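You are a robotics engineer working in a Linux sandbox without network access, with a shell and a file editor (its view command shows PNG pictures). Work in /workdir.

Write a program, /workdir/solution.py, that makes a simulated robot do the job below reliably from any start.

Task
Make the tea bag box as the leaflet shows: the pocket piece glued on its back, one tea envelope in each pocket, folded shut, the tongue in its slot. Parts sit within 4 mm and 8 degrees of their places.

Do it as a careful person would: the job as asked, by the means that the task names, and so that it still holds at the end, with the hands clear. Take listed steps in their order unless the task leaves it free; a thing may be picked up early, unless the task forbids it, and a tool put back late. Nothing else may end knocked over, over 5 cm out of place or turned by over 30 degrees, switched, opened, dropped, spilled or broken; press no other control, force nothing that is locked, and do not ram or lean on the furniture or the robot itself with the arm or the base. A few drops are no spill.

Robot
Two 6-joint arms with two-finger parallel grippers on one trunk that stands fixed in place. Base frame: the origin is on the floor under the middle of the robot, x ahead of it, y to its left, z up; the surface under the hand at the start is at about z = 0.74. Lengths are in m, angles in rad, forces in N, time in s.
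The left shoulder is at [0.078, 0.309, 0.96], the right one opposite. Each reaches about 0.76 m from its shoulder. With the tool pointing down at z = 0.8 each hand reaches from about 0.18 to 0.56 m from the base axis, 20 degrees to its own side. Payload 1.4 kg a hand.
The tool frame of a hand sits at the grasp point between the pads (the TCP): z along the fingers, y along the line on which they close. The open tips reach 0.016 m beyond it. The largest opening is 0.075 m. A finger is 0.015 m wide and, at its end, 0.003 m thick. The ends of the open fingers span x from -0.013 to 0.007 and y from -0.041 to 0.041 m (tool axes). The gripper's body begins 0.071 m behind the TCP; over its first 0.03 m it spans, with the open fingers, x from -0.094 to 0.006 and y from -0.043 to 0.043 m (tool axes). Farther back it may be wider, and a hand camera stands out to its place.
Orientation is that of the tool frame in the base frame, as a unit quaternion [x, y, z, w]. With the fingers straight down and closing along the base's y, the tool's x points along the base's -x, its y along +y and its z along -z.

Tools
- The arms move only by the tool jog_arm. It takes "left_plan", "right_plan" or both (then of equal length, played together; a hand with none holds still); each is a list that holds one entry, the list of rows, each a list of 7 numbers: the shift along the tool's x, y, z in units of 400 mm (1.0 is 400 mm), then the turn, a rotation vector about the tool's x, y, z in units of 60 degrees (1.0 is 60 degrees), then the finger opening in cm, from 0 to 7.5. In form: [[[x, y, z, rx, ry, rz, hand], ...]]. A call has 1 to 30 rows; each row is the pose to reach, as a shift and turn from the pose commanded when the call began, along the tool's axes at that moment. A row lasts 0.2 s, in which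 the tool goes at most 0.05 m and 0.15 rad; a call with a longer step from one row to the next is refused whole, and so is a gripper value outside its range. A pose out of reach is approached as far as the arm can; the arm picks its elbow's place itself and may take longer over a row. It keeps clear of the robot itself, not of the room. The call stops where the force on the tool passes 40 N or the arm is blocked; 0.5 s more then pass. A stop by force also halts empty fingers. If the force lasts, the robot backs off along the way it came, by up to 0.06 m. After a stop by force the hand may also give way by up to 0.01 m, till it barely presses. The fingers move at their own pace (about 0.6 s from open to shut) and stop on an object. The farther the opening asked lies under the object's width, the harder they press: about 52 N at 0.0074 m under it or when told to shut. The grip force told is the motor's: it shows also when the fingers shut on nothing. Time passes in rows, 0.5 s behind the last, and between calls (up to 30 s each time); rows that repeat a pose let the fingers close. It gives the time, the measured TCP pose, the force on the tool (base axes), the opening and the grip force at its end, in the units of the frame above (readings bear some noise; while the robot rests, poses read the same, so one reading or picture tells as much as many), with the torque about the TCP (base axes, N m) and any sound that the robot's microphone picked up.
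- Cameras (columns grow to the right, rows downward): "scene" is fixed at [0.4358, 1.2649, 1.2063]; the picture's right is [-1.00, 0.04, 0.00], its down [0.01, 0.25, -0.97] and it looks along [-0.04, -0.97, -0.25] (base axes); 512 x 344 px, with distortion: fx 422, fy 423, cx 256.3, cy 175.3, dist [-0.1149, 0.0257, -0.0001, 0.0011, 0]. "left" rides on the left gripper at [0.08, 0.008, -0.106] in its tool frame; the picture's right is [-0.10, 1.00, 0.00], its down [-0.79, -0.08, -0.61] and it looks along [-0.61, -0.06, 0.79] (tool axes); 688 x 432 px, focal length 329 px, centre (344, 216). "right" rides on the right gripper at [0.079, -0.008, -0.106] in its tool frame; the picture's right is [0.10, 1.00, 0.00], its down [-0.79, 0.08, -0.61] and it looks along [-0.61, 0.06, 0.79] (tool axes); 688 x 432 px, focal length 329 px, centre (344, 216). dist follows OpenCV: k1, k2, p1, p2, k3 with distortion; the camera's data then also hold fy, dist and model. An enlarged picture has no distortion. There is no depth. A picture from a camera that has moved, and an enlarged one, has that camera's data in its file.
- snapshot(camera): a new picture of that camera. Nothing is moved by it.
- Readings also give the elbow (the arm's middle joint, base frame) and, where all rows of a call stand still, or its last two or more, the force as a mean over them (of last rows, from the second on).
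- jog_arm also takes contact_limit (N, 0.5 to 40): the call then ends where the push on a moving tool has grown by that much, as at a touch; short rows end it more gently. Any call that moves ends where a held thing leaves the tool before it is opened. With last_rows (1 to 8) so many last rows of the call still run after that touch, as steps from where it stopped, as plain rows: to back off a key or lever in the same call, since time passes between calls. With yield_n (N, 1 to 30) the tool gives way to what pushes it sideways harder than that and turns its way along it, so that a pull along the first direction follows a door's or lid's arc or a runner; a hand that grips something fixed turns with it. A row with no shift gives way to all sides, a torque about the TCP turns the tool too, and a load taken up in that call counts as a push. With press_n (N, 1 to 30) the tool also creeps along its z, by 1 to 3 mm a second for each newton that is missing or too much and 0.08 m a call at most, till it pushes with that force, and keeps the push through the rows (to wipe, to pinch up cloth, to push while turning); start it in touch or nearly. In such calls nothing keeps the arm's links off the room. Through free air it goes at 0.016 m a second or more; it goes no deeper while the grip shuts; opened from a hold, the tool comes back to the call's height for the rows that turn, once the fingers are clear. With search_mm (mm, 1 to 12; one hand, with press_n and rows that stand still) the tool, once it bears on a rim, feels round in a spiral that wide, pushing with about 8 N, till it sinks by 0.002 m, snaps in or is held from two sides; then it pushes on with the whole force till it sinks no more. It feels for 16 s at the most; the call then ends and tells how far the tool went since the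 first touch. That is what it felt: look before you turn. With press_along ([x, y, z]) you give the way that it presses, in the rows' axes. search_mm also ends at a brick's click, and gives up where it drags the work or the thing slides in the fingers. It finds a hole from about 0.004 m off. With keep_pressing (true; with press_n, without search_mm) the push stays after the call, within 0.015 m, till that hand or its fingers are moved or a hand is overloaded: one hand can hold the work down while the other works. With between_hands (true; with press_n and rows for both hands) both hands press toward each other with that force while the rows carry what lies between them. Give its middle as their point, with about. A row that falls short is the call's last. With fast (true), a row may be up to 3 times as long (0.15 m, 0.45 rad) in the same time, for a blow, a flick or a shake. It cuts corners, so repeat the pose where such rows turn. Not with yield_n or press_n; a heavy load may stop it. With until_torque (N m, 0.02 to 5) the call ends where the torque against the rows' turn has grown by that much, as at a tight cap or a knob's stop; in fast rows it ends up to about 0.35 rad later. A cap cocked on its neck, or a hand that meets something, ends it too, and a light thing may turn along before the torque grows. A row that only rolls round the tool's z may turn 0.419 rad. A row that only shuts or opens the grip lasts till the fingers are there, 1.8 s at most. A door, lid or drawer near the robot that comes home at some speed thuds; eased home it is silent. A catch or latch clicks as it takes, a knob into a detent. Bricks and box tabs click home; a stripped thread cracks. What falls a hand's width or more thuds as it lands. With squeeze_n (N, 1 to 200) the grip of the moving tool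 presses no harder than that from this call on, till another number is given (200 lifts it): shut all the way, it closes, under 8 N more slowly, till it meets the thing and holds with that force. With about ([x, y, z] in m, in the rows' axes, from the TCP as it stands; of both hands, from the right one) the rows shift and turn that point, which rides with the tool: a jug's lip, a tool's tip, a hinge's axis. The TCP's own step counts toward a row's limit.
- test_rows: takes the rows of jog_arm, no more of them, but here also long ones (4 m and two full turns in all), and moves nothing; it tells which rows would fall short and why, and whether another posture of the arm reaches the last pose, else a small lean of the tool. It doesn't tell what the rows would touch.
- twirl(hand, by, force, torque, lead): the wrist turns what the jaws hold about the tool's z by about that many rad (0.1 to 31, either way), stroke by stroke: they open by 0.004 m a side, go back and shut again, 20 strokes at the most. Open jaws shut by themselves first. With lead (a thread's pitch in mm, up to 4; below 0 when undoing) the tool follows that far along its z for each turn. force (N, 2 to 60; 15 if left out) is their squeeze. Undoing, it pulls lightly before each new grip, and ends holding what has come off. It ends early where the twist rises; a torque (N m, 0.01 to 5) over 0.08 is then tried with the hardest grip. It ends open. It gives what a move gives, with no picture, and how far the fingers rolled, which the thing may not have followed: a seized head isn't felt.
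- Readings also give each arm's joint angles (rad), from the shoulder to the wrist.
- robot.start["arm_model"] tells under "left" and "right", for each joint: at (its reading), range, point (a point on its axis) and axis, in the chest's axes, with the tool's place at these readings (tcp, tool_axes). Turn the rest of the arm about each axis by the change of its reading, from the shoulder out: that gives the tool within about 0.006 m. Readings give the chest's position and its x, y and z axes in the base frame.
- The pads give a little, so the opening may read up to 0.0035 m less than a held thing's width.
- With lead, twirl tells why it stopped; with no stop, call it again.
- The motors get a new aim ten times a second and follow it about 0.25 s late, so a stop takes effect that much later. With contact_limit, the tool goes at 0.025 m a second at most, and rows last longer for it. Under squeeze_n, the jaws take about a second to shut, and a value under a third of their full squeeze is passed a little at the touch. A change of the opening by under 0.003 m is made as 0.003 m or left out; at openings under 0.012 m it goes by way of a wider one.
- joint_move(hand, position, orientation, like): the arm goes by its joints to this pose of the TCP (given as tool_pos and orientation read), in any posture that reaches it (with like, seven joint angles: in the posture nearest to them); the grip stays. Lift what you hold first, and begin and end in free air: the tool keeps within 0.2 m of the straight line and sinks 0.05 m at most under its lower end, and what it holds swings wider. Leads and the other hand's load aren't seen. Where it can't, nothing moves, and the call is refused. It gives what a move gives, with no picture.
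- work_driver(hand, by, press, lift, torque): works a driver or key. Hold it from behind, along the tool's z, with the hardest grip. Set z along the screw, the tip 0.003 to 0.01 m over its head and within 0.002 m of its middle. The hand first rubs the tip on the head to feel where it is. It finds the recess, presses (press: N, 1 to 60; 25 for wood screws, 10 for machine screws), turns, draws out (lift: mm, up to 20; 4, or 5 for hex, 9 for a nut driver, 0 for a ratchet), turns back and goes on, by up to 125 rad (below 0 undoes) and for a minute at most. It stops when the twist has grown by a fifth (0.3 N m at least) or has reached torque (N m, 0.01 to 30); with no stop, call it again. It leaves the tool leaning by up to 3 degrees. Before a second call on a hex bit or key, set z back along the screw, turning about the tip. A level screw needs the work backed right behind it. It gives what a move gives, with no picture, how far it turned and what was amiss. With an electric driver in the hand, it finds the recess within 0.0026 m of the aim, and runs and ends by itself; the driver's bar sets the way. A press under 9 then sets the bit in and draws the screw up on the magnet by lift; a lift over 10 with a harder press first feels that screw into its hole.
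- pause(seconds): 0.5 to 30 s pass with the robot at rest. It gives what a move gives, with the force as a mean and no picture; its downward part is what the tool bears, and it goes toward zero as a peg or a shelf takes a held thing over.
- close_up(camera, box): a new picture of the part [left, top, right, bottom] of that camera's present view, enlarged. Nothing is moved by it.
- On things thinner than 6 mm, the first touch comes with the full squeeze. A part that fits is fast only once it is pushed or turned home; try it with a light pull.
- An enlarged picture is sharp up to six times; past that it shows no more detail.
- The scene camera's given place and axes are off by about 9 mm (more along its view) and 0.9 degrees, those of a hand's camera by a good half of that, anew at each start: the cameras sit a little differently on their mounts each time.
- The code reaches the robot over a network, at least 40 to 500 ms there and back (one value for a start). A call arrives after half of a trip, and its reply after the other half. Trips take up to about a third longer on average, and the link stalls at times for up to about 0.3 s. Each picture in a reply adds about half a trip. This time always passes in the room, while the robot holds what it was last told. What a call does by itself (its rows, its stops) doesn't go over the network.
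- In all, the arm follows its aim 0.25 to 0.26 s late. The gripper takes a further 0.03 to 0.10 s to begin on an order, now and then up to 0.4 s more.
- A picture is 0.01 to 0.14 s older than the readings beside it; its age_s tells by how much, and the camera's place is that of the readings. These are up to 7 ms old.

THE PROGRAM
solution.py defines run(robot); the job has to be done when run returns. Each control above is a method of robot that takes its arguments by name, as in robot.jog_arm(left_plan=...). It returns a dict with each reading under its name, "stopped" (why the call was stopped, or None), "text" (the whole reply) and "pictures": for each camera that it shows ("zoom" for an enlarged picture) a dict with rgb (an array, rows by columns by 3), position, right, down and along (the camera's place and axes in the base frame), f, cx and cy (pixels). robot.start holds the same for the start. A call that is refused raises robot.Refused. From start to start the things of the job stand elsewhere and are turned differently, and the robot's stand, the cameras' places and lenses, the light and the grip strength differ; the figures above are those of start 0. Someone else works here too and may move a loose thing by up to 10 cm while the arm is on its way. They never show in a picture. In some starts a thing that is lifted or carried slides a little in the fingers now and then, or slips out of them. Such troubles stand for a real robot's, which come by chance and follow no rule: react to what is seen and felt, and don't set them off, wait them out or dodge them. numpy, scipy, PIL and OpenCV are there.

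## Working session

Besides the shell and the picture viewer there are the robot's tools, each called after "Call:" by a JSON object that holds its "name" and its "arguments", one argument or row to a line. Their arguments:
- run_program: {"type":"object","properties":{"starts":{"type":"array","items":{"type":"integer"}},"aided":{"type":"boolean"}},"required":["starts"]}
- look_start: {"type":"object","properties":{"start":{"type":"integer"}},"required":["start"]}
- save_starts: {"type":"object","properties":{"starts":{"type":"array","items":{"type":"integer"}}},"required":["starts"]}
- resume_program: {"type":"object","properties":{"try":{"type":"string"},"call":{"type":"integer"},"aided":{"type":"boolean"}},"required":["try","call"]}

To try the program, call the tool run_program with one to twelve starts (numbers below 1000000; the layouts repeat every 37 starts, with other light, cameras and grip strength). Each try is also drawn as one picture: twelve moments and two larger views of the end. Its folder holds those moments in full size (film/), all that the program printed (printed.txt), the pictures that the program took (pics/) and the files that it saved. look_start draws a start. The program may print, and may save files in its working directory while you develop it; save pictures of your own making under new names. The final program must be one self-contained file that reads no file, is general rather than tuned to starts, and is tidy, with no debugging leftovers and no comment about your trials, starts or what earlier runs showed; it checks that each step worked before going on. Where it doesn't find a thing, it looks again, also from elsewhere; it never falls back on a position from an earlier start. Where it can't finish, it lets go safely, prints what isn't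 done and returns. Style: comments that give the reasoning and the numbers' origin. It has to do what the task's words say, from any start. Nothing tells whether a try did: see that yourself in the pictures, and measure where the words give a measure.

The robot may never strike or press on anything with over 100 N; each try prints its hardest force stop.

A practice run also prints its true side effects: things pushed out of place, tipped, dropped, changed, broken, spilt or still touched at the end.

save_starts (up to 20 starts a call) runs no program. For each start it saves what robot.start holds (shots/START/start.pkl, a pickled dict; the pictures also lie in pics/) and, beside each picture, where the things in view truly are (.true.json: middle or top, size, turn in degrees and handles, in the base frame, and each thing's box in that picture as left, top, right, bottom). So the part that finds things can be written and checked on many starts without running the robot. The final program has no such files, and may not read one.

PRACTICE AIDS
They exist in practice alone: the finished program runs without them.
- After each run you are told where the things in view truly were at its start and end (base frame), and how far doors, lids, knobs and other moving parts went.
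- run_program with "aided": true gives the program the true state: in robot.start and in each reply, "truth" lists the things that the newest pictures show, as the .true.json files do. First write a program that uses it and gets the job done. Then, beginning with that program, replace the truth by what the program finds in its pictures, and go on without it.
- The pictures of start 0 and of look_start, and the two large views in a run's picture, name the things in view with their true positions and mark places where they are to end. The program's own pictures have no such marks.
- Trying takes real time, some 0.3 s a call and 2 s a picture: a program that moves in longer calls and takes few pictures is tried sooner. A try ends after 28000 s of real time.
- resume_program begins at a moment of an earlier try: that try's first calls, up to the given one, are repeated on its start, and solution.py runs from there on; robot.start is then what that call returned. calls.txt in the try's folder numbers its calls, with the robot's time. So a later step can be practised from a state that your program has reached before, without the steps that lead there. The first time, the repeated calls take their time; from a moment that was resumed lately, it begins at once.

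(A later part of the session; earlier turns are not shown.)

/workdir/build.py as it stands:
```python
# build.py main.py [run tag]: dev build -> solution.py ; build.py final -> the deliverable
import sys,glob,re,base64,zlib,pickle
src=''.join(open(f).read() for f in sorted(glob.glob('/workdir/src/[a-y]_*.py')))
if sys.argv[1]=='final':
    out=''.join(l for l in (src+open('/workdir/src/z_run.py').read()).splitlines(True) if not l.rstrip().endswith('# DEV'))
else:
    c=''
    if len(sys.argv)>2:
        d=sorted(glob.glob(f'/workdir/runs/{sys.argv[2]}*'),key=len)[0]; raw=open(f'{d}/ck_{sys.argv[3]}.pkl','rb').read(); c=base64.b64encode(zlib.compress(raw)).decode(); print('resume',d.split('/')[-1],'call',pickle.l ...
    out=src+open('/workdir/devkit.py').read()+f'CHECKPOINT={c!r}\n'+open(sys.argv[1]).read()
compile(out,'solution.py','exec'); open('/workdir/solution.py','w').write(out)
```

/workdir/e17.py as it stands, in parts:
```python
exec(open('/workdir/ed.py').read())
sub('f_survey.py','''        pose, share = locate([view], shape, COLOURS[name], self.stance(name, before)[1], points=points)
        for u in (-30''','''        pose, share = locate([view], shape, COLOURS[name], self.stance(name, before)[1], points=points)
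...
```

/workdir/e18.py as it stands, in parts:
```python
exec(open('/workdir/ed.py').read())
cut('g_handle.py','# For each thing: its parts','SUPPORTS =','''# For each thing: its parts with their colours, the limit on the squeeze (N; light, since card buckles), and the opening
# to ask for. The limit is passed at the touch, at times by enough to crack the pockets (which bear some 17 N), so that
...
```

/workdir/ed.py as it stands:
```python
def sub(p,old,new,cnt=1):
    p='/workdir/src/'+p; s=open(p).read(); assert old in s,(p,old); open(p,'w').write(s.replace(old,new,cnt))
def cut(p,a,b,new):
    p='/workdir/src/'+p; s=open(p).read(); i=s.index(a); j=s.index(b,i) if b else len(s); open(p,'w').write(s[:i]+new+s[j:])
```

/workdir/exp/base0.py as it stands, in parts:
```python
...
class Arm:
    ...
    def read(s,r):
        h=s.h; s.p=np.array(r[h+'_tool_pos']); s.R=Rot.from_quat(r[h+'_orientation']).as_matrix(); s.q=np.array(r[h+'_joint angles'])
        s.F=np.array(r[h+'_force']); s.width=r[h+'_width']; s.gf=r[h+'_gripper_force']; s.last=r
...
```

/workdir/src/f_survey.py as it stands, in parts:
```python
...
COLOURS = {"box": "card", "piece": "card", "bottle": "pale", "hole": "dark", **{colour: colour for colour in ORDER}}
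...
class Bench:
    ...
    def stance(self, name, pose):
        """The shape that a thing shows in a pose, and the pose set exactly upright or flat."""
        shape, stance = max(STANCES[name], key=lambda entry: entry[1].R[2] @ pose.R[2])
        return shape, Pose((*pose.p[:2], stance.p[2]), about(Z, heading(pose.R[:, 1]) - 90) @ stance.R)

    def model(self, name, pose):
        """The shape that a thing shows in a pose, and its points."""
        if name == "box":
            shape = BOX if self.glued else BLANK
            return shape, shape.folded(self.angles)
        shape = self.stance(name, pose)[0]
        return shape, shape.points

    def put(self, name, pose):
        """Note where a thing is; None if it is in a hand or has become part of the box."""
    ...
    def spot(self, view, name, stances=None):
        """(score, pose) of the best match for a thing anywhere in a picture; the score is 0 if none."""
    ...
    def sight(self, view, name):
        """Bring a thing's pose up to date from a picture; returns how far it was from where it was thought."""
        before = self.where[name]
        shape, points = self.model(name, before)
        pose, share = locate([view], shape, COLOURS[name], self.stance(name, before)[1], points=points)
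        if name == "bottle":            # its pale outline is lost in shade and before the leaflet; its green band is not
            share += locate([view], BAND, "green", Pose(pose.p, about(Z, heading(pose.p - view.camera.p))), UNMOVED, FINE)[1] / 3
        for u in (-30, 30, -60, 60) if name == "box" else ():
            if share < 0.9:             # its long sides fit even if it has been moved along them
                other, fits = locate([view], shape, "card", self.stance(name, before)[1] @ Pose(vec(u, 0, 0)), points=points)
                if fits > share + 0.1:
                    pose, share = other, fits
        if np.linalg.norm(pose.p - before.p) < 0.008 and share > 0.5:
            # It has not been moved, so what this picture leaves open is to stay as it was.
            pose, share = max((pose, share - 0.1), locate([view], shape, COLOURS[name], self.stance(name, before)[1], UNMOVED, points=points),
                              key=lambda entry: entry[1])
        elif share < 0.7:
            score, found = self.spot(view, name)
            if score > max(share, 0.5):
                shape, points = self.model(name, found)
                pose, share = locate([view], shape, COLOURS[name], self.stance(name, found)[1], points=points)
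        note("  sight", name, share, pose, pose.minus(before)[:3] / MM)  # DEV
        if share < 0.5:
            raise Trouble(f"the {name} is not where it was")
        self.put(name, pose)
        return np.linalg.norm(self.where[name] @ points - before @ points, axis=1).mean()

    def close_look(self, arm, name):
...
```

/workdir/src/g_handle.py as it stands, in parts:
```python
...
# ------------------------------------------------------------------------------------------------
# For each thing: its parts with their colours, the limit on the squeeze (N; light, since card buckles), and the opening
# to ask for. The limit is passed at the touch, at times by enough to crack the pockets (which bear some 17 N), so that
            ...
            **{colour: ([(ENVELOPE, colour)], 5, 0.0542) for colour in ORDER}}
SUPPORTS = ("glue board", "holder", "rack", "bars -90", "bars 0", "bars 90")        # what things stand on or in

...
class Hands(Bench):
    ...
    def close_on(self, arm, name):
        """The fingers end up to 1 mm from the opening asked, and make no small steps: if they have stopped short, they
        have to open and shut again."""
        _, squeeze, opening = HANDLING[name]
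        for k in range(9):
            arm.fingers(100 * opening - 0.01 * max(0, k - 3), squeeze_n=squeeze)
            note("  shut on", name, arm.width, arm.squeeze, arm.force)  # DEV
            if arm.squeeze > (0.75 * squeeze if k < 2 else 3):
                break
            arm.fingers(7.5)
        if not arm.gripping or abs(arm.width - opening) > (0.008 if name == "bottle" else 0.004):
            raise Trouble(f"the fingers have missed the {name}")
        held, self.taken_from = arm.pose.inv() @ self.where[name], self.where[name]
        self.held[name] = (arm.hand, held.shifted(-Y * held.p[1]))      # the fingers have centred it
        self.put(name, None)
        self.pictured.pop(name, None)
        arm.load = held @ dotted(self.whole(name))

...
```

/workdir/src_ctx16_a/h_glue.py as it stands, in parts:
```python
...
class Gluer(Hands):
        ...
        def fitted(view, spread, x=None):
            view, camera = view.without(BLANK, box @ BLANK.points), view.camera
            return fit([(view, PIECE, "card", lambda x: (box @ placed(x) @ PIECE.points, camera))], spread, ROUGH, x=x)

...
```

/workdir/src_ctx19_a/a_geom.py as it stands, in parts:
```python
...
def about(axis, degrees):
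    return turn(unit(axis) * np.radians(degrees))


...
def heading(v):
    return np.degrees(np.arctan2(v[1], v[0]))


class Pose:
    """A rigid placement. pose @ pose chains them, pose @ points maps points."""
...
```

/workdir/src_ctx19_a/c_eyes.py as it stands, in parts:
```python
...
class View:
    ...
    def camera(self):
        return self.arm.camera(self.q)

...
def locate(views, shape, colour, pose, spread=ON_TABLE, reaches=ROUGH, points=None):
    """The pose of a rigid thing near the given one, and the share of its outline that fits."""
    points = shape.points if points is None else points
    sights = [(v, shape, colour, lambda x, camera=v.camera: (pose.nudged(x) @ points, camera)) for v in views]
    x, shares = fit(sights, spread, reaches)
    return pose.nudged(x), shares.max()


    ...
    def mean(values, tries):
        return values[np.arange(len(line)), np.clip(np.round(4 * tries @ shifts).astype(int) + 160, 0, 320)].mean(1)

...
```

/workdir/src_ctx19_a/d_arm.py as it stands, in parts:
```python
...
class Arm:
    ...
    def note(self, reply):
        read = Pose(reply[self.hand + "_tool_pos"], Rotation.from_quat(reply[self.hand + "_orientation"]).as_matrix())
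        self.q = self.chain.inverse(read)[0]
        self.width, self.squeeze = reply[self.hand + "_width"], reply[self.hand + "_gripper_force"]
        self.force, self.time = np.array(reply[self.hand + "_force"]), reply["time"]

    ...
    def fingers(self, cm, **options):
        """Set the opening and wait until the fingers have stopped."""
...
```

```bash
cd /workdir && cat src/i_box.py src/j_fill.py
```

```text
# ------------------------------------------------------------------------------------------------
# Carrying the box by its pocket piece. No finger gets under a wing that lies flat, so each wing is
# first raised a little by tipping the box over that wing's crease. A crease keeps about 0.55 of
# what it is bent beyond 10 degrees.
# ------------------------------------------------------------------------------------------------
def tipped(pose, crease, degrees):
    """The box tipped over one of the back panel's two creases, which stays 1 mm over the table."""
    u, way = CREASES[crease]
    return pose.shifted(Z * 0.001) @ hinged(vec(u, 0, -CARD), way * degrees)


class Carrier(Gluer):
    @property
    def middle(self):
        """The y halfway between the two boards."""
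        return (self.room.blocks["glue board"][0].p[1] + self.room.blocks["rack"][0].p[1]) / 2

    def places(self, ease=lambda pose: 1.0, yaws=((-180, 180),)):
        """Poses in which the box lies clear of everything else and that have about the greatest ease, for
        some ranges of its heading. Each round of the search draws new poses round the best ones so far."""
        rng, footprint, everything = np.random.default_rng(1), dotted(BOX.folded(self.angles)), []

        def rated(draw):
            pose = Pose((*draw[:2], TABLE + CARD * MM), about(Z, draw[2]))
            clear = self.clear_of(pose @ footprint, ("box",)) / 0.012
            return min(clear, ease(pose), 1.5) if clear > 0 else clear - 10, draw, pose

        for low, high in yaws:
            low, high = (0.24, self.middle - 0.14, low), (0.5, self.middle + 0.14, high)
            found = [rated(draw) for draw in rng.uniform(low, high, (400, 3))]
            for spread in (1, 0.6, 0.35, 0.2):
                best = [draw for _, draw, _ in sorted(found, key=lambda entry: -entry[0])[:8]]
                found += [rated(draw) for draw in np.clip(rng.normal(best * 8, np.array((0.03, 0.03, 15)) * spread), low, high)]
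            everything += found
        everything.sort(key=lambda entry: -entry[0])
        note("  places", everything[0][0])  # DEV
        return [pose for value, _, pose in everything if value > max(0.15, 0.75 * min(everything[0][0], 1.3))]

    def holds(self, poses, among=None, least=0.7):
        """The pairs (hand, number of the grip) with which the box can be held in all of these poses."""
        def ease(arm, grip):
            return min(self.room.ease(arm, [p @ grip for p in poses[1:]], ("box", "table"), 0.075), self.grip_ease(arm, "box", poses[0], grip))

        among = among or [(hand, k) for hand in self.arms for k in range(len(TOP_GRIPS))]
        return [(hand, k) for hand, k in among if ease(self.arms[hand], TOP_GRIPS[k]) > least]

    def take_box_to(self, ways, regrip=True):
        """Take the box and stand it at the first pose of the first of these ways (lists of poses)
        that a hand can follow; if need be, it is put down and taken anew. Returns that way."""
        now = self.holds([self.where["box"]], least=0.8) or self.holds([self.where["box"]], least=0.2)
        if not now:
            raise Trouble("the box is out of reach")
        way, holds = next(((w, h) for w in ways for h in [self.holds(w, now)] if h), (None, None))
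        if way is None:
            later = list({hold for w in ways[:60] for hold in self.holds(w)})
            if not later or not regrip:
                raise Trouble("there is no place for the box")
            self.set_down(self.take_box_to([[p] for p in self.places() if self.holds([p], later, 1)], False)[0])
            return self.take_box_to(ways, False)
        arm, grip = self.arms[holds[0][0]], TOP_GRIPS[holds[0][1]]
        note("  box", holds, way[0])  # DEV
        self.park(self.room.other(arm))
        self.take(arm, "box", [grip])
        if self.angles[TOP] < 5:
            self.check_bond(arm)
        self.carry_box(way[0])
        return way

    def check_bond(self, arm):
        """When the piece is first lifted, the blank has to come up with it."""
        held, lying = self.held["box"][1], self.taken_from
        view = self.look(arm).without(PIECE, held @ PIECE.points, arm.mount())
        stays, comes = (locate([view], BLANK, "card", pose, UNMOVED)[1] for pose in (lying, arm.pose @ held))
        note("  bond", stays, comes)  # DEV
        if stays > max(comes + 0.1, 0.7):
            self.glued, self.dabbed, self.held["piece"] = False, {}, self.held.pop("box")
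            arm.load = held @ dotted(PIECE.points)
            self.put("box", lying)
            raise Trouble("the glue has not held")

    def carry_box(self, pose):
        arm = self.arms[self.held["box"][0]]
        self.room.travel(arm, self.tool_for("box", pose.shifted(Z * 0.02)), step=0.02)
        self.check_held("box")
        arm.creep(self.tool_for("box", pose.shifted(Z * 0.001)), step=0.01)

    def set_down(self, pose):
        arm = self.arms[self.held["box"][0]]
        self.let_go("box", pose)
        self.sight(self.look(arm), "box")

    def tip_box(self, pose, crease, degrees):
        arm = self.arms[self.held["box"][0]]
        path = [self.tool_for("box", tipped(pose, crease, a)) for a in np.linspace(0, degrees, 9)]
        arm.go(*path, step=0.008)
        note("  tipped", tr(*HING, "envelope"), arm.force)  # DEV
        self.robot.pause(seconds=2)
        arm.go(*path[::-1], step=0.008)
        self.angles[crease] = max(self.angles[crease], 0.55 * (degrees - 10))
        self.pictured.pop("box", None)

    def measure_creases(self, view, slack=5):
        pose, angles, share = locate_box([view], self.where["box"], self.angles, UNMOVED, slack)
        note("  creases", share, pose, angles, tr(*HING))  # DEV
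        if share < 0.5:
            raise Trouble("the box is not to be made out")
        self.angles = angles
        self.put("box", pose)


# ------------------------------------------------------------------------------------------------
# Steps 3 to 5: an envelope goes into each pocket.
# ------------------------------------------------------------------------------------------------
# In the rack an envelope is taken by its side edges from the label's side. Held so, the fingers would
# reach under it, so it is laid down and taken again at its tail, by the fingers' lowest corner.
RACK_GRIPS = [grip_at(vec(-3, 0, 9), vec(-22, 0, 0), 180, pitch - 90) for pitch in (40, 35, 30, 25, 18, 10, 0, -8)]
TAIL_GRIP = grip_at(TOE, vec(-30, 0, -2.2), 0, 36)
FLAT_GRIPS = [grip_at(TOE, vec(-8 if yaw == 0 else 8, 0, -2.2), yaw, pitch) for pitch in (10, 25, 0) for yaw in (0, 180)]


def entering(pocket, u, lift, dip):
    """An envelope's pose in the box's frame: the lower edge of its nose at u, lift (mm) over the
    pocket's floor, and its nose down by dip degrees."""
    R = about(Y, dip)
    return Pose(vec(u, 0, LEDGES[pocket][1] + lift) - R @ vec(34, 0, -2.5), R)


def way_in(pocket):
    """Aslant onto the ledge before the pocket's mouth, which forgives 3 mm along the way, and along the
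    floor, until the fingers are 2 mm from the side walls."""
    mouth = MOUTHS[pocket]
    return [entering(pocket, mouth - 12, 6.8, 9), entering(pocket, mouth + 2, -0.5, 9),
            entering(pocket, mouth + 6, 0, 7), entering(pocket, (9, 10.5, 13)[pocket], 0.4, 5)]


class Filler(Carrier):
    def filling_ease(self, box):
        return self.room.ease(self.right, [box @ way_in(k)[i] @ TAIL_GRIP for k in (0, 2) for i in (0, -1)], ("box", "table"), 0.075)

    def present_box(self):
        """Leave the box with its mouths toward the right hand and its top wing raised by about 12 degrees. Springy card
        is tipped a second time and farther, but not once it holds an envelope, which would slide out."""
        tilt = 32 + max(0, self.angles[TOP]) if self.angles[TOP] < 8.5 and all(self.where[name] for name in ORDER) else 0
        if not tilt and self.filling_ease(self.where["box"]) > 0.4:
            return
        places = sorted(self.places(self.filling_ease, [(0, 110)]),
                        key=lambda p: np.linalg.norm(p.p[:2] - (0.34, self.middle)) + abs(p.yaw - 70) / 600)
        pose = self.take_box_to([[p, tipped(p, TOP, tilt)] for p in places])[0]
        arm = self.arms[self.held["box"][0]]
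        if tilt:
            self.tip_box(pose, TOP, tilt)
        self.set_down(pose)
        self.measure_creases(self.close_look(arm, "box"))
        self.park(self.left)

    def fill(self, name):
        if name not in self.held:
            self.present_box()
        self.lay_ready(name, (self.where["box"] @ vec(-60, -110, 0))[:2], self.right, [TAIL_GRIP], RACK_GRIPS, FLAT_GRIPS)
        self.present_box()
        self.take(self.right, name, [TAIL_GRIP])
        self.check_held(name)
        self.insert(name)

    def over_roof(self, view, name):
        """Whether an envelope's colour shows on its pocket's roof, beside the notch."""
        pocket = ORDER.index(name)
        roof = np.array([vec(MOUTHS[pocket] + 3.5, side * v, ROOFS[pocket]) for v in range(20, 25) for side in (-1, 1)])
        share = sample(view.mask(name), view.pixels(self.where["box"] @ roof), 0).mean()
        note("  roof", name, share)  # DEV
        return share > 0.5

    def push_in(self, name, way):
        """The box is light and is pushed along by up to 10 mm, so a picture has to show the envelope's nose under the
        roof. How far does not matter, since it is slid home later, and more pushing would only wedge it."""
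        arm = self.right
        arm.creep(*(self.tool_for(name, self.where["box"] @ pose) for pose in way), step=0.003)
        for _ in range(3):
            view = self.look(arm)
            past = self.past(view, name)
            self.put("box", max((locate([past], BOX, "card", self.where["box"] @ Pose(vec(u, 0, 0)), UNMOVED, points=self.whole("box"))
                                 for u in (0, 5, 10)), key=lambda entry: entry[1])[0])
            self.sight(past, "box")
            depth = (self.where["box"].inv() @ arm.pose @ self.held[name][1] @ vec(34, 0, 0))[0] / MM - MOUTHS[ORDER.index(name)]
            note("  depth", depth, tr("envelope", "box"))  # DEV
            if self.over_roof(view, name):
                break
            if depth > 2.5:
                return
            arm.creep(arm.goal.shifted(self.where["box"].R @ vec(5, 0, -0.5)), step=0.003)
        raise Trouble(f"the {name} envelope has not gone into its pocket")

    def insert(self, name):
        """The side walls leave the envelope 3 mm on either side, so it is lined up while it is over them."""
        arm, pocket = self.right, ORDER.index(name)
        way, held = way_in(pocket), self.held[name][1]
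        self.hover(name, "box", lambda: self.where["box"] @ way[0], (((37 - LEDGES[pocket][1]) * MM, 0.0013), (0.0, 0.002)))
        note(tr("envelope", "box"))  # DEV
        if np.linalg.norm(self.held[name][1].minus(held)[3:]) > 0.2:
            raise Trouble(f"the {name} envelope has turned in the fingers")
        try:
            self.push_in(name, way)
        except Trouble:
            arm.creep(*(self.tool_for(name, self.where["box"] @ pose) for pose in way[-2::-1]), step=0.008)
            raise
        self.let_go(name, None)
        note(tr("envelope", "box"))  # DEV
```

```bash
cd /workdir && cat > e19.py <<'E'
exec(open('/workdir/ed.py').read())
cut('g_handle.py','# For each thing: its parts','SUPPORTS =','''# For each thing: its parts with their colours, the limit on the squeeze (N; light, since card buckles), its width and
# how far under that the fingers are told to shut (mm). The limit is passed at the touch, at times by enough to crack
# the pockets, which bear some 17 N: so the opening is itself only as narrow as the squeeze needs, at 7 N a mm.
HANDLING = {"piece": ([(PIECE, "card")], 7, 68.9, 0.8), "box": ([(BOX, "card")], 7, 68.9, 0.8),
            "bottle": ([(BOTTLE, "pale"), (NOZZLE, "green"), (BAND, "green")], 28, 30, 5.9),
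            **{colour: ([(ENVELOPE, colour)], 5, 56.4, 2.2) for colour in ORDER}}
''')
sub('g_handle.py','_, squeeze, opening = HANDLING[name]','_, squeeze, width, under = HANDLING[name]')
sub('g_handle.py','arm.fingers(100 * opening - 0.01 * max(0, k - 3), squeeze_n=squeeze)','arm.fingers((width - under - 0.1 * max(0, k - 3)) / 10, squeeze_n=squeeze)')
sub('g_handle.py','abs(arm.width - opening) > (0.008 if name == "bottle" else 0.004)','not -5 < arm.width / MM - width < 3')
cut('f_survey.py','''        before = self.where[name]
        shape, points = self.model(name, before)''','''        note("  sight", name''','''        def fitted(near, spread=ON_TABLE):
            shape, points = self.model(name, near)
            pose, share = locate([view], shape, COLOURS[name], self.stance(name, near)[1], spread, points=points)
            if name == "bottle":        # its pale outline is lost in shade and before the leaflet; its green band is not
                share += locate([view], BAND, "green", Pose(pose.p, about(Z, heading(pose.p - view.camera.p))), UNMOVED, FINE)[1] / 3
            return pose, share

        before = self.where[name]
        pose, share = fitted(before)
        for u in (-30, 30, -60, 60) if name == "box" else ():
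            if share < 0.9:             # its long sides fit even if it has been moved along them
                other, fits = fitted(before @ Pose(vec(u, 0, 0)))
                if fits > share + 0.1:
                    pose, share = other, fits
        if np.linalg.norm(pose.p - before.p) < 0.008 and share > 0.5:
            # It has not been moved, so what this picture leaves open is to stay as it was.
            pose, share = max((pose, share - 0.1), fitted(before, UNMOVED), key=lambda entry: entry[1])
        elif share < 0.7:
            score, found = self.spot(view, name)
            if score > max(share, 0.5):
                pose, share = fitted(found)
''')
sub('f_survey.py','''        self.put(name, pose)
        return np.linalg.norm(self.where[name] @ points - before @ points, axis=1).mean()''','''        self.put(name, pose)
        points = self.model(name, pose)[1]
        return np.linalg.norm(self.where[name] @ points - before @ points, axis=1).mean()''')
E
python3 e19.py; sed -n '/def sight/,/def close_look/p' src/f_survey.py; sed -n '/def close_on/,/def marks/p' src/g_handle.py; cat src/k_fold.py
```

```text
    def sight(self, view, name):
        """Bring a thing's pose up to date from a picture; returns how far it was from where it was thought."""
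        def fitted(near, spread=ON_TABLE):
            shape, points = self.model(name, near)
            pose, share = locate([view], shape, COLOURS[name], self.stance(name, near)[1], spread, points=points)
            if name == "bottle":        # its pale outline is lost in shade and before the leaflet; its green band is not
                share += locate([view], BAND, "green", Pose(pose.p, about(Z, heading(pose.p - view.camera.p))), UNMOVED, FINE)[1] / 3
            return pose, share

        before = self.where[name]
        pose, share = fitted(before)
        for u in (-30, 30, -60, 60) if name == "box" else ():
            if share < 0.9:             # its long sides fit even if it has been moved along them
                other, fits = fitted(before @ Pose(vec(u, 0, 0)))
                if fits > share + 0.1:
                    pose, share = other, fits
        if np.linalg.norm(pose.p - before.p) < 0.008 and share > 0.5:
            # It has not been moved, so what this picture leaves open is to stay as it was.
            pose, share = max((pose, share - 0.1), fitted(before, UNMOVED), key=lambda entry: entry[1])
        elif share < 0.7:
            score, found = self.spot(view, name)
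            if score > max(share, 0.5):
                pose, share = fitted(found)
        note("  sight", name, share, pose, pose.minus(before)[:3] / MM)  # DEV
        if share < 0.5:
            raise Trouble(f"the {name} is not where it was")
        self.put(name, pose)
        points = self.model(name, pose)[1]
        return np.linalg.norm(self.where[name] @ points - before @ points, axis=1).mean()

    def close_look(self, arm, name):
    def close_on(self, arm, name):
        """The fingers end up to 1 mm from the opening asked, and make no small steps: if they have stopped short, they
        have to open and shut again."""
        _, squeeze, width, under = HANDLING[name]
        for k in range(9):
            arm.fingers((width - under - 0.1 * max(0, k - 3)) / 10, squeeze_n=squeeze)
            note("  shut on", name, arm.width, arm.squeeze, arm.force)  # DEV
            if arm.squeeze > (0.75 * squeeze if k < 2 else 3):
                break
            arm.fingers(7.5)
        if not arm.gripping or not -5 < arm.width / MM - width < 3:
            raise Trouble(f"the fingers have missed the {name}")
        held, self.taken_from = arm.pose.inv() @ self.where[name], self.where[name]
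        self.held[name] = (arm.hand, held.shifted(-Y * held.p[1]))      # the fingers have centred it
        self.put(name, None)
        self.pictured.pop(name, None)
        arm.load = held @ dotted(self.whole(name))

    def marks(self, name):


# ------------------------------------------------------------------------------------------------
# Steps 6 to 9: folding. The box lies across the robot, and each hand works on the wing on its own
# side with the tips of its shut fingers, leaning outward so that the two hands keep apart.
# ------------------------------------------------------------------------------------------------
ASIDE = Pose(vec(-11, 0, 0))        # the fingers keep to the far half of the tongue, so that the near half is seen
SPRUNG = 54         # degrees; where a crease comes to rest after it has been folded square
STRIP = -38         # u of the bare strip of the piece's plate, where a fingertip holds the box down


def leaning(box, point, lean):
    """The tool's pose with TIP at a point of the box's frame, the fingers' ends along the creases,
    the camera toward the robot and the hand leaning toward +u."""
    R = about(Y, lean) @ pointing(-90 * np.sign(box.R[1, 0]))
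    return box @ Pose(point - R @ TIP, R)


def resting(box, u, w, lean):
    """The same with the lower edge of the fingers' ends at u and w."""
    return leaning(box, vec(u, 0, w) - about(Y, lean) @ vec(3 * np.sign(lean), 0, 0), lean)


def pushing(box, angles, crease, distance, lean, gap=0.0):
    """The same with the fingers' ends (6 mm thick together) on the outside of the front or the flap,
    at a distance from its crease. While the panel is less steep than the fingers' flank (which
    tapers by 14 degrees), its far edge lies on the flank instead."""
    (u, way), end = CREASES[crease], FRONT_END if crease == FRONT else CREASES[TONGUE][0]
    R = about(Y, -way * max(angles[crease - 1] + angles[crease], 104 - abs(lean)))
    offset = vec(u + way * distance - end, 0, -gap - 3 * abs(R[:, 2] @ about(Y, lean)[:, 0]))
    return leaning(box, panel_frames(angles)[crease + 1] @ vec(end, 0, -CARD) + R @ offset, lean)


def between(*stations, step=10):
    """Angles on the way through these, at most step degrees apart."""
    way = [np.array(stations[0], float)]
    for station in stations[1:]:
        way += list(np.linspace(way[-1], station, int(np.abs(way[-1] - station).max() / step) + 2)[1:])
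    return way


class Folder(Filler):
    def folding_hands(self, box):
        """The hand on the front's side and the one on the top's."""
        return (self.left, self.right) if box.R[1, 0] > 0 else (self.right, self.left)

    def fold_ease(self, box):
        front, top = self.folding_hands(box)
        poses = {front: ((202, 25, 45), (160, 15, 45), (100, 95, 45), (75, 60, 45), (28, 38, 48)),
                 top: ((-160, 55, -50), (-116, 10, -50), (-116, 10, 25), (-104, 2, 22), (-100, 45, 22), (STRIP, 0, -35),
                       (-50, 70, -45), (-25, 50, -26), (-20, 38, 3), (-60, 75, 0))}
        # The more the elbow is stretched, the more the joints' friction makes the hand jerk up and down.
        elbow = top.chain.inverse(leaning(box, vec(-20, 0, 38), 3))[0][2]
        return min(1.5 * elbow - 0.15, *(self.room.ease(
            arm, [leaning(box, vec(u, 0, w), lean) for u, w, lean in poses[arm]], ("box", "table"), 0.0) for arm in poses))

    def seat_envelopes(self):
        """Tipped steeply over its bottom crease, the box lets the envelopes slide home. Their tails are then
        at u = -24.5, so none of their colours may show on the bare strip behind that."""
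        folding = self.places(self.fold_ease, [(55, 125), (-125, -55)])
        pose = self.take_box_to([[p, tipped(p, BOTTOM, 30), tipped(p, BOTTOM, 57)] for p in folding + self.places()])[0]
        self.tip_box(pose, BOTTOM, 57)
        self.set_down(pose)
        view = self.place_for_folding()
        for name, (_, floor) in zip(ORDER, LEDGES):
            shares = [sample(view.mask(name), view.pixels(self.where["box"] @ np.array([vec(u, v, floor + 2.5) for v in range(-20, 21, 2)])), 0).mean() for u in range(-22, -36, -2)]; note("  tail", name, np.array(shares), tr("box", "envelope"))  # DEV
            behind = self.where["box"] @ np.array([vec(-31, v, floor + 2.5) for v in range(-20, 21, 2)])
            if sample(view.mask(name), view.pixels(behind), 0).mean() > 0.4:
                raise Trouble(f"the {name} envelope has not slid home")

    def place_for_folding(self):
        """See to it that the box lies well for both hands, and take a picture of it from over the strip. Once the
        front has been folded it stands over the piece, by which the box would be carried."""
        if self.angles[FRONT] < 25 and self.fold_ease(self.where["box"]) < 0.7:
            folding = self.places(self.fold_ease, [(55, 125), (-125, -55)])
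            if not folding or self.fold_ease(self.where["box"]) < 0.5 * self.fold_ease(folding[0]):
                self.set_down(self.take_box_to([[p] for p in folding])[0])
        arm, holder = self.folding_hands(self.where["box"])
        holder.opening = arm.opening = 0
        self.park(arm)
        self.room.travel(holder, leaning(self.where["box"], vec(STRIP - 10, 0, 75), -35))
        view = self.look(holder)
        self.sight(view, "box")
        self.measure_creases(view, (5, 5, 1, 1, 1))     # little of the top wing shows from here
        return view

    def find_folded(self, arm):
        """After trouble in folding, each wing may be anywhere between raised and folded, so the fit is begun from
        several states of either. False if the box is not where it was."""
        view = self.close_look(arm, "box")
        for wing in (BOTTOM, TOP, BOTTOM):
            guesses = [np.r_[self.angles[:wing], pair, self.angles[wing + 2:]] for pair in ((20, 2), (50, 8), (50, 50), (90, 90))]
            pose, angles, share = max((locate_box([view], self.where["box"], guess, (0.01, 0.01, 0.001, 0.005, 0.005, 0.1), (10, 10, 10, 10, 2))
                                       for guess in guesses), key=lambda entry: entry[2])
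            note("  folded", share, pose, angles, tr(*HING))  # DEV
            if share > 0.6:
                self.angles = angles
                self.put("box", pose)
        return share > 0.7

    def hold_down(self, arm, u, w, lean, force):
        """Set the shut fingertips on a level part of the box and press."""
        pose = resting(self.where["box"], u, w, lean)
        arm.creep(pose.shifted(Z * 0.004), step=0.012)
        arm.settle()
        if not arm.press(force, 0.012):
            raise Trouble("the fingertips have not met the box")
        note("  holding", arm.hand, (arm.pose.p - pose.p) @ self.where["box"].R / MM, arm.force)  # DEV

    def sweep(self, arm, crease, *stations):
        """Push a wing through these stations: the angles of its two creases, the fingertips' distance
        from the outer one, and the hand's lean. A wing that has been folded before starts further on."""
        least = (*stations[0][:2], -np.inf, -np.inf)
        for *pair, distance, lean in between(*np.maximum(stations, least)):
            angles = self.angles.copy()
            angles[crease - 1:crease + 1] = pair
            arm.creep(pushing(self.where["box"], angles, crease, distance, lean), step=0.012)
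            if DEBUG: self.robot.snapshot(camera=arm.hand); note(np.array(pair), distance, tr(*HING), arm.force)  # DEV

    def fold_front(self):
        """One hand holds the box down. The other comes under the front and pushes the bottom up until
        it meets the piece; it slides down the upright front, folds that over and stays on it. The fingers' edge would
        catch in the slot, 60 mm from the crease, so they are below that by the time their tips touch."""
        arm, holder = self.folding_hands(self.where["box"])
        if self.angles[TOP] > 25:       # the wing stands over the strip: it is pushed aside from within
            holder.creep(*(leaning(self.where["box"], vec(u, 0, w), lean) for u, w, lean in ((-25, 80, -30), (-25, 42, -30), (STRIP, 38, -35))), step=0.012)
            self.angles[TOP] = min(self.angles[TOP], 36)
        self.hold_down(holder, STRIP, 0.8, -35, 3)
        self.measure_creases(self.look(holder), 1)
        box, (bottom, front) = self.where["box"], self.angles[:2]
        distance = 52 if front < 25 else 20
        # A low wing rides up the fingers' flank; their tips are well under it, and 8 mm over the table at 12 degrees.
        first, early = (70, min(5, bottom - 12)) if bottom + front < 45 else (distance, 12)
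        start = pushing(box, self.angles - early * np.eye(5)[BOTTOM], FRONT, first, 45)
        self.room.travel(arm, start.shifted(box.R @ vec(42, 0, 10)))
        arm.creep(start, step=0.02)
        self.sweep(arm, FRONT, (bottom - early, front, first, 45), (max(bottom, 48), 5, distance, 45), (90, 8, distance, 45),
                   (90, 12, 20, 45), (90, 58, 20, 45), (90, 78, 20, 48))
        self.hold_down(arm, 28, 38, 48, 4)
        self.angles[:2] = 90, 90
        holder.go(holder.goal @ back(0.07), step=0.01)
        self.measure_creases(self.look(holder), (6, 6, 2, 2, 1))
        if self.angles[BOTTOM] < 83:
            raise Trouble("the bottom has not come up square")

    def fork(self, lean, gap, top=None):
        """The fingers on either side of the tongue, their ends short of its crease by gap; with top, the
        wing is taken to have that angle."""
        angles = self.angles if top is None else (0, 0, top, 0, 0)
        crease = panel_frames(angles)[FLAP + 1] @ vec(CREASES[TONGUE][0], 0, -CARD / 2)
        return leaning(self.where["box"], crease, lean) @ back(gap * MM)

    def measure_wing(self, arm):
        """From the inner side the tongue stands out against the table. It is small, so it is measured
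        in a close-up, starting from several angles."""
        arm.opening = 2
        arm.go(self.fork(15, 45), step=0.015)
        view, box = self.look(arm), self.where["box"]
        zoom = self.enlarge(view, box @ panel_frames(self.angles)[FLAP + 1] @ np.array([vec(-118, v, 0) for v in (-19, 19)]))
        fits = [locate_box([view, zoom], box, np.r_[self.angles[:TONGUE], guess], UNMOVED, (1, 1, 4, 2, 15)) for guess in (5, 50, 90)]
        box, angles, share = max(fits, key=lambda entry: entry[2])
        note("  wing", *[x for f in fits for x in (np.round(f[1][2:]), f[2])], tr(*HING))  # DEV
        if share < 0.5:
            raise Trouble("the tongue is not to be made out")
        self.angles = np.minimum(angles, 100)       # beyond that the tongue is lost against the flap
        self.put("box", box)

    def crease_tongue(self, arm):
        """It is taken between the fingertips and turned up; then the outer finger wipes it over and presses
        it down to about 160 degrees, from where it springs back to a right angle."""
        def wipe(u, w, lean):
            """The outer finger's inner edge at w, and at u from the crease of the flat flap."""
            return leaning(self.where["box"], vec(CREASES[TONGUE][0] + u, 0, w) + about(Y, lean) @ vec(6, 0, 0), lean)

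        def st(tag): note(tag, tr(*HING), arm.force, ((self.where["box"].inv() @ arm.pose @ TIP) / MM + (116, 0, 0)))  # DEV
        lean = max(-50, self.angles[TOP:].sum() - 90)
        arm.opening = 1.6
        arm.go(self.fork(lean, 40), step=0.015)
        arm.creep(self.fork(lean, 14), step=0.015)
        arm.settle()
        self.measure_creases(self.look(arm), 2)
        arm.creep(self.fork(lean, 1.5), step=0.005)
        arm.fingers(0.3, squeeze_n=200)
        arm.creep(self.fork(22, 1.5), step=0.02)
        # The inner finger feels for the flap on the table, and then keeps just clear of it.
        arm.fingers(1.2)
        arm.creep(wipe(-3.5, 8, 15))
        arm.settle()
        if not arm.press(2, 0.012):
            raise Trouble("the fingertips have not met the flap")
        w = 2 + (self.where["box"].inv() @ arm.pose @ TIP - about(Y, 15) @ vec(6, 0, 0))[2] / MM
        if DEBUG: self.robot.snapshot(camera=arm.hand); st(w)  # DEV
        arm.trim = np.zeros(6)
        arm.creep(wipe(-2, w, 15), wipe(5.5, w, 15), step=0.003)
        arm.settle()
        if DEBUG: self.robot.snapshot(camera=arm.hand); st("over")  # DEV
        arm.creep(wipe(5.5, w, 6), step=0.006)
        arm.settle()
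        arm.press(4, 0.008)
        if DEBUG: self.robot.snapshot(camera=arm.hand); st("pressed")  # DEV
        arm.trim = np.zeros(6)
        arm.go(wipe(-4, w + 4, 10), wipe(-6, 25, 12), step=0.005)
        self.angles[TOP:] = 5, 0, 90

    def raise_wing(self, arm):
        """By the tongue, so far that it stays at about 13 degrees. The crease's friction keeps the tongue on
        the side it came from, so it is turned to a right angle again as the wing goes back."""
        arm.creep(self.fork(8, 16), step=0.015)
        arm.settle()
        arm.creep(self.fork(8, 2.5))
        arm.fingers(0, squeeze_n=8)
        arm.creep(self.fork(13, 2.5, 15), self.fork(22, 2.5, 38), self.fork(18, 2.5, 15), step=0.01)
        arm.fingers(1.6)
        arm.go(self.fork(18, 15, 15), step=0.008)
        self.angles[TOP:TONGUE] = 13, 1

    def bend_tongue(self):
        """The tongue goes into its slot only if it stays at about a right angle, and the wing has to
        stand so high that a finger gets under it."""
        arm = self.folding_hands(self.where["box"])[1]
        for _ in range(8):
            self.measure_wing(arm)
            if self.angles[TONGUE] > 75 and self.angles[TOP] > 9:
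                return
            with contextlib.suppress(Trouble):      # the tongue may slip out of the fingers
                (self.raise_wing if self.angles[TONGUE] > 75 else self.crease_tongue)(arm)
        raise Trouble("the tongue does not stay bent")

    def sight_slot(self, view, spread):
        slot = self.slot
        sights = [(view, shape, colour, lambda x, shape=shape, camera=view.camera: (slot.nudged(x) @ shape.points, camera))
                  for shape, colour in ((SLIT, "dark"), (OVAL, "white"))]
        x, shares = fit(sights, spread, ROUGH)
        note("  slot", shares, x[:3] @ slot.R / MM, np.degrees(x[5]))  # DEV
        if shares.max() < 0.5:
            raise Trouble("the slot is not to be made out")
        self.slot = slot.nudged(x)

    def feel_front(self):
        box = self.where["box"]
        arm = self.folding_hands(box)[1]
        self.slot = Pose(box @ vec(-15.5, 0, 37.5), about(Z, box.yaw))
        arm.opening = 0
        arm.go(leaning(box, vec(-60, 0, 75), 0), step=0.015)
        arm.creep(resting(self.slot, -12, 12, 0), step=0.03)
        self.sight_slot(self.look(arm), (0.01, 0.01, 0.002, 1e-4, 1e-4, 0.03))
        arm.creep(resting(self.slot, -12, 3, 0))
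        arm.settle()
        if not arm.press(2, 0.012):
            raise Trouble("the fingertips have not met the box")
        note("  front at", self.slot.inv() @ arm.pose @ TIP / MM, arm.force)  # DEV
        self.slot = self.slot.shifted(Z * (arm.pose @ TIP - self.slot.p)[2])
        arm.go(resting(self.slot, -12, 15, 0))

    def fold_top(self):
        box = self.where["box"]
        holder, arm = self.folding_hands(box)
        arm.opening = 0
        arm.go(leaning(box, vec(-50, 0, 85), -10), leaning(box, vec(-140, 0, 50), -45), step=0.015)
        self.measure_creases(self.look(arm), (1, 1, 5, 5, 2))
        box, (top, flap) = self.where["box"], self.angles[TOP:TONGUE]
        start = pushing(box, self.angles, FLAP, 21.5, -45)
        start = start.shifted(Z * max(0, TABLE + 0.003 - (start @ TIP)[2]))
        arm.creep(start.shifted(box.R @ vec(-15, 0, 0)), step=0.012)
        arm.settle()
        arm.creep(start)
        self.sweep(arm, FLAP, (top + 5, flap + 1, 21.5, -45), (30, 5, 21.5, -45), (90, 6, 21.5, -45), (93, 15, 21.5, -45), (92, 60, 21.5, -26))

    def slot_gap(self, view):
        """How much of the slot's width (mm) shows black ahead of the tongue."""
        bare = copy.copy(view)
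        bare.hidden = view.hidden.copy()
        bare.hide(self.slot @ (np.array([(u, v, w) for u in (-9, 7) for v in (-14, 14) for w in (1, 4)]) * MM))
        self.sight_slot(bare, (0.003, 0.003, 0.0002, 1e-4, 1e-4, 0.01))
        side, across = np.sign((self.slot.inv() @ view.camera.p)[1]), np.arange(-3, 5, 0.1)
        grid = self.slot @ (np.array([[(u, side * v, 0) for u in across] for v in np.arange(2, 16, 0.5)]) * MM)
        zoom = self.enlarge(view, grid.reshape(-1, 3))
        red = sample(cv2.GaussianBlur(zoom.rgb[..., 0].astype(np.float32), (0, 0), 1.5), zoom.pixels(grid), 255)
        black, profile = np.percentile(red, 1), red[:10].mean(0)
        note("   profile", black, np.round(profile[::4]))  # DEV
        return 0.1 * np.sum(profile < black + 0.3 * (np.median(profile[across > 3]) - black))

    def flap_edge(self, view, w):
        """The u (mm) of the tongue's root, by the flap's print. The fingers press at w, 19 mm from the flap's crease."""
        guess = Pose(vec(-3, 0, 1.5 * w - 1.2), turn(Y * (2.5 - w) / 19))
        pose, share = locate([view], PRINT, "white", self.slot @ guess, (0.004, 0.001, 0.002, 0.01, 0.1, 0.02))
        return (self.slot.inv() @ pose.p)[0] / MM if share > 0.5 else 0.0

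    def tuck(self):
        """With the fingers 14 mm apart, the rear one presses the flap down and carries it along by friction, and
        the front one is hooked over the tongue. The tongue leaves 2.5 mm of the slot's width free: what shows
        of that tells where its tip is. False if it does not find the slot."""
        arm = self.folding_hands(self.slot)[1]

        def hook(u, w, lean=3):
            """The rear finger's inner edge at u and w."""
            return leaning(self.slot, vec(u, 0, w) + about(Y, lean) @ vec(7, 0, 0), lean) @ ASIDE

        def step(u, w):
            """Returns the u and w that the finger has got to, the gap and the u of the tongue's root."""
            arm.creep(hook(u, w), step=0.004)
            arm.settle(0.001, 2)
            view = self.look(arm)
            gap, at = self.slot_gap(view), (self.slot.inv() @ arm.pose @ TIP - about(Y, 3) @ vec(7, 0, 0)) / MM
            note("  tuck", u, w, at, "gap", gap, "root", self.flap_edge(view, at[2]), tr(*HING), arm.force)  # DEV
            return at[0], at[2], gap, self.flap_edge(view, at[2])

        def find_slot():
            """The tip is lined up at w = 9, just above the front. At 5.4 it is 2 mm deep in the slot, or it bears on
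            the near rim and drops in as it is moved on. From the far rim it is lifted, since dragging it back would
            open the tongue. Returns the finger's u at which the tongue's root is over the slot."""
            u = -12.0
            for _ in range(12):
                at, w, gap, root = step(u, 9)
                if 0.25 < gap < 2.5:
                    u = at + gap - (0.3 if root > -3 else 1)        # a tongue that slants forward needs more room
                    for widest in (2.3, 2.3, 3, 3, 3):
                        at, w, gap, root = step(u, 5.4)
                        if arm.clicks > clicks or w < 6.1 and 0.25 < gap < widest:
                            return at + np.clip(-1 - root, 0, 3)
                        if gap < 0.25:
                            break
                        u = at + gap - 1
                    arm.trim = np.zeros(6)
                    arm.creep(hook(at, 10))
                u = at + (gap - 1.2 if gap > 0.25 else -1.8)
                if u > 2:       # the finger would run off the flap
                    break

        # The flap is pushed as far as it goes at first, so it is kept high: the tip would drag on the far rim.
        arm.opening, clicks = 1.4, arm.clicks
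        arm.creep(hook(-11, 11.5, -26), hook(-10, 11, -12), hook(-10.5, 11, 0), hook(-12, 10.5), step=0.004)
        u = find_slot()
        # The flap is taken down, and forward until the tongue stands upright, but no farther than to the click.
        for du, w in () if u is None else ((0, 5.2), (0.5, 4.4), (1, 3.4), (2.5, 3.4), (4, 3.2), (5.5, 3), (7, 3)):
            if arm.clicks > clicks:
                break
            arm.creep(hook(u + du, w))
            if 1: self.robot.snapshot(camera=arm.hand); note("  home", du, w, self.slot.inv() @ arm.pose @ TIP / MM, tr(*HING))  # DEV
        if u is not None:
            arm.press(4 if arm.clicks > clicks else 10, 0.006)
        arm.go(arm.goal.shifted(Z * 0.04), step=0.005)
        return u is not None

    def is_shut(self, arm):
        """Whether the flap stays down over the slot's edge, by its white print."""
        view = self.look(arm)
        share = max(locate([view], PRINT, "white", self.slot @ Pose(vec(u, 0, 1.5)), (0.004, 0.004, 0.001, 0.01, 0.01, 0.04))[1]
                    for u in (-12, -6, 0, 6, 12))       # the light box follows the fingers a little as they let go
        note("  shut", 0.0, share, arm.clicks, tr(*HING))  # DEV
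        return share > 0.5

    def shut(self):
        if min(self.angles[:TONGUE]) > 80:      # the creases spring back unless the tongue holds them
            return
        self.place_for_folding()
        holder, arm = self.folding_hands(self.where["box"])
        self.fold_front()
        ck(self, "front")  # DEV
        self.bend_tongue()
        ck(self, "bent")  # DEV
        self.feel_front()
        for _ in range(3):
            self.fold_top()
            ck(self, "over")  # DEV
            if self.tuck() and self.is_shut(arm):
                self.angles = SHUT.copy()
                self.put("box", self.where["box"])
                holder.go(holder.goal.shifted(Z * 0.012), holder.goal.shifted(Z * 0.012) @ back(0.06), step=0.006)
                if self.is_shut(arm):
                    return
                break
            self.angles[TOP:TONGUE] = SPRUNG
        raise Trouble("the tongue has not caught in its slot")
```

```bash
cd /workdir && sed -i 's/(0.75 \* squeeze if k < 2 else 3)/(0.75 * squeeze if k < 4 else 3)/' src/g_handle.py && python3 build.py m1.py && python3 -c "import ast;ast.parse(open('/workdir/solution.py').read())"
```

```text
(no output)
```

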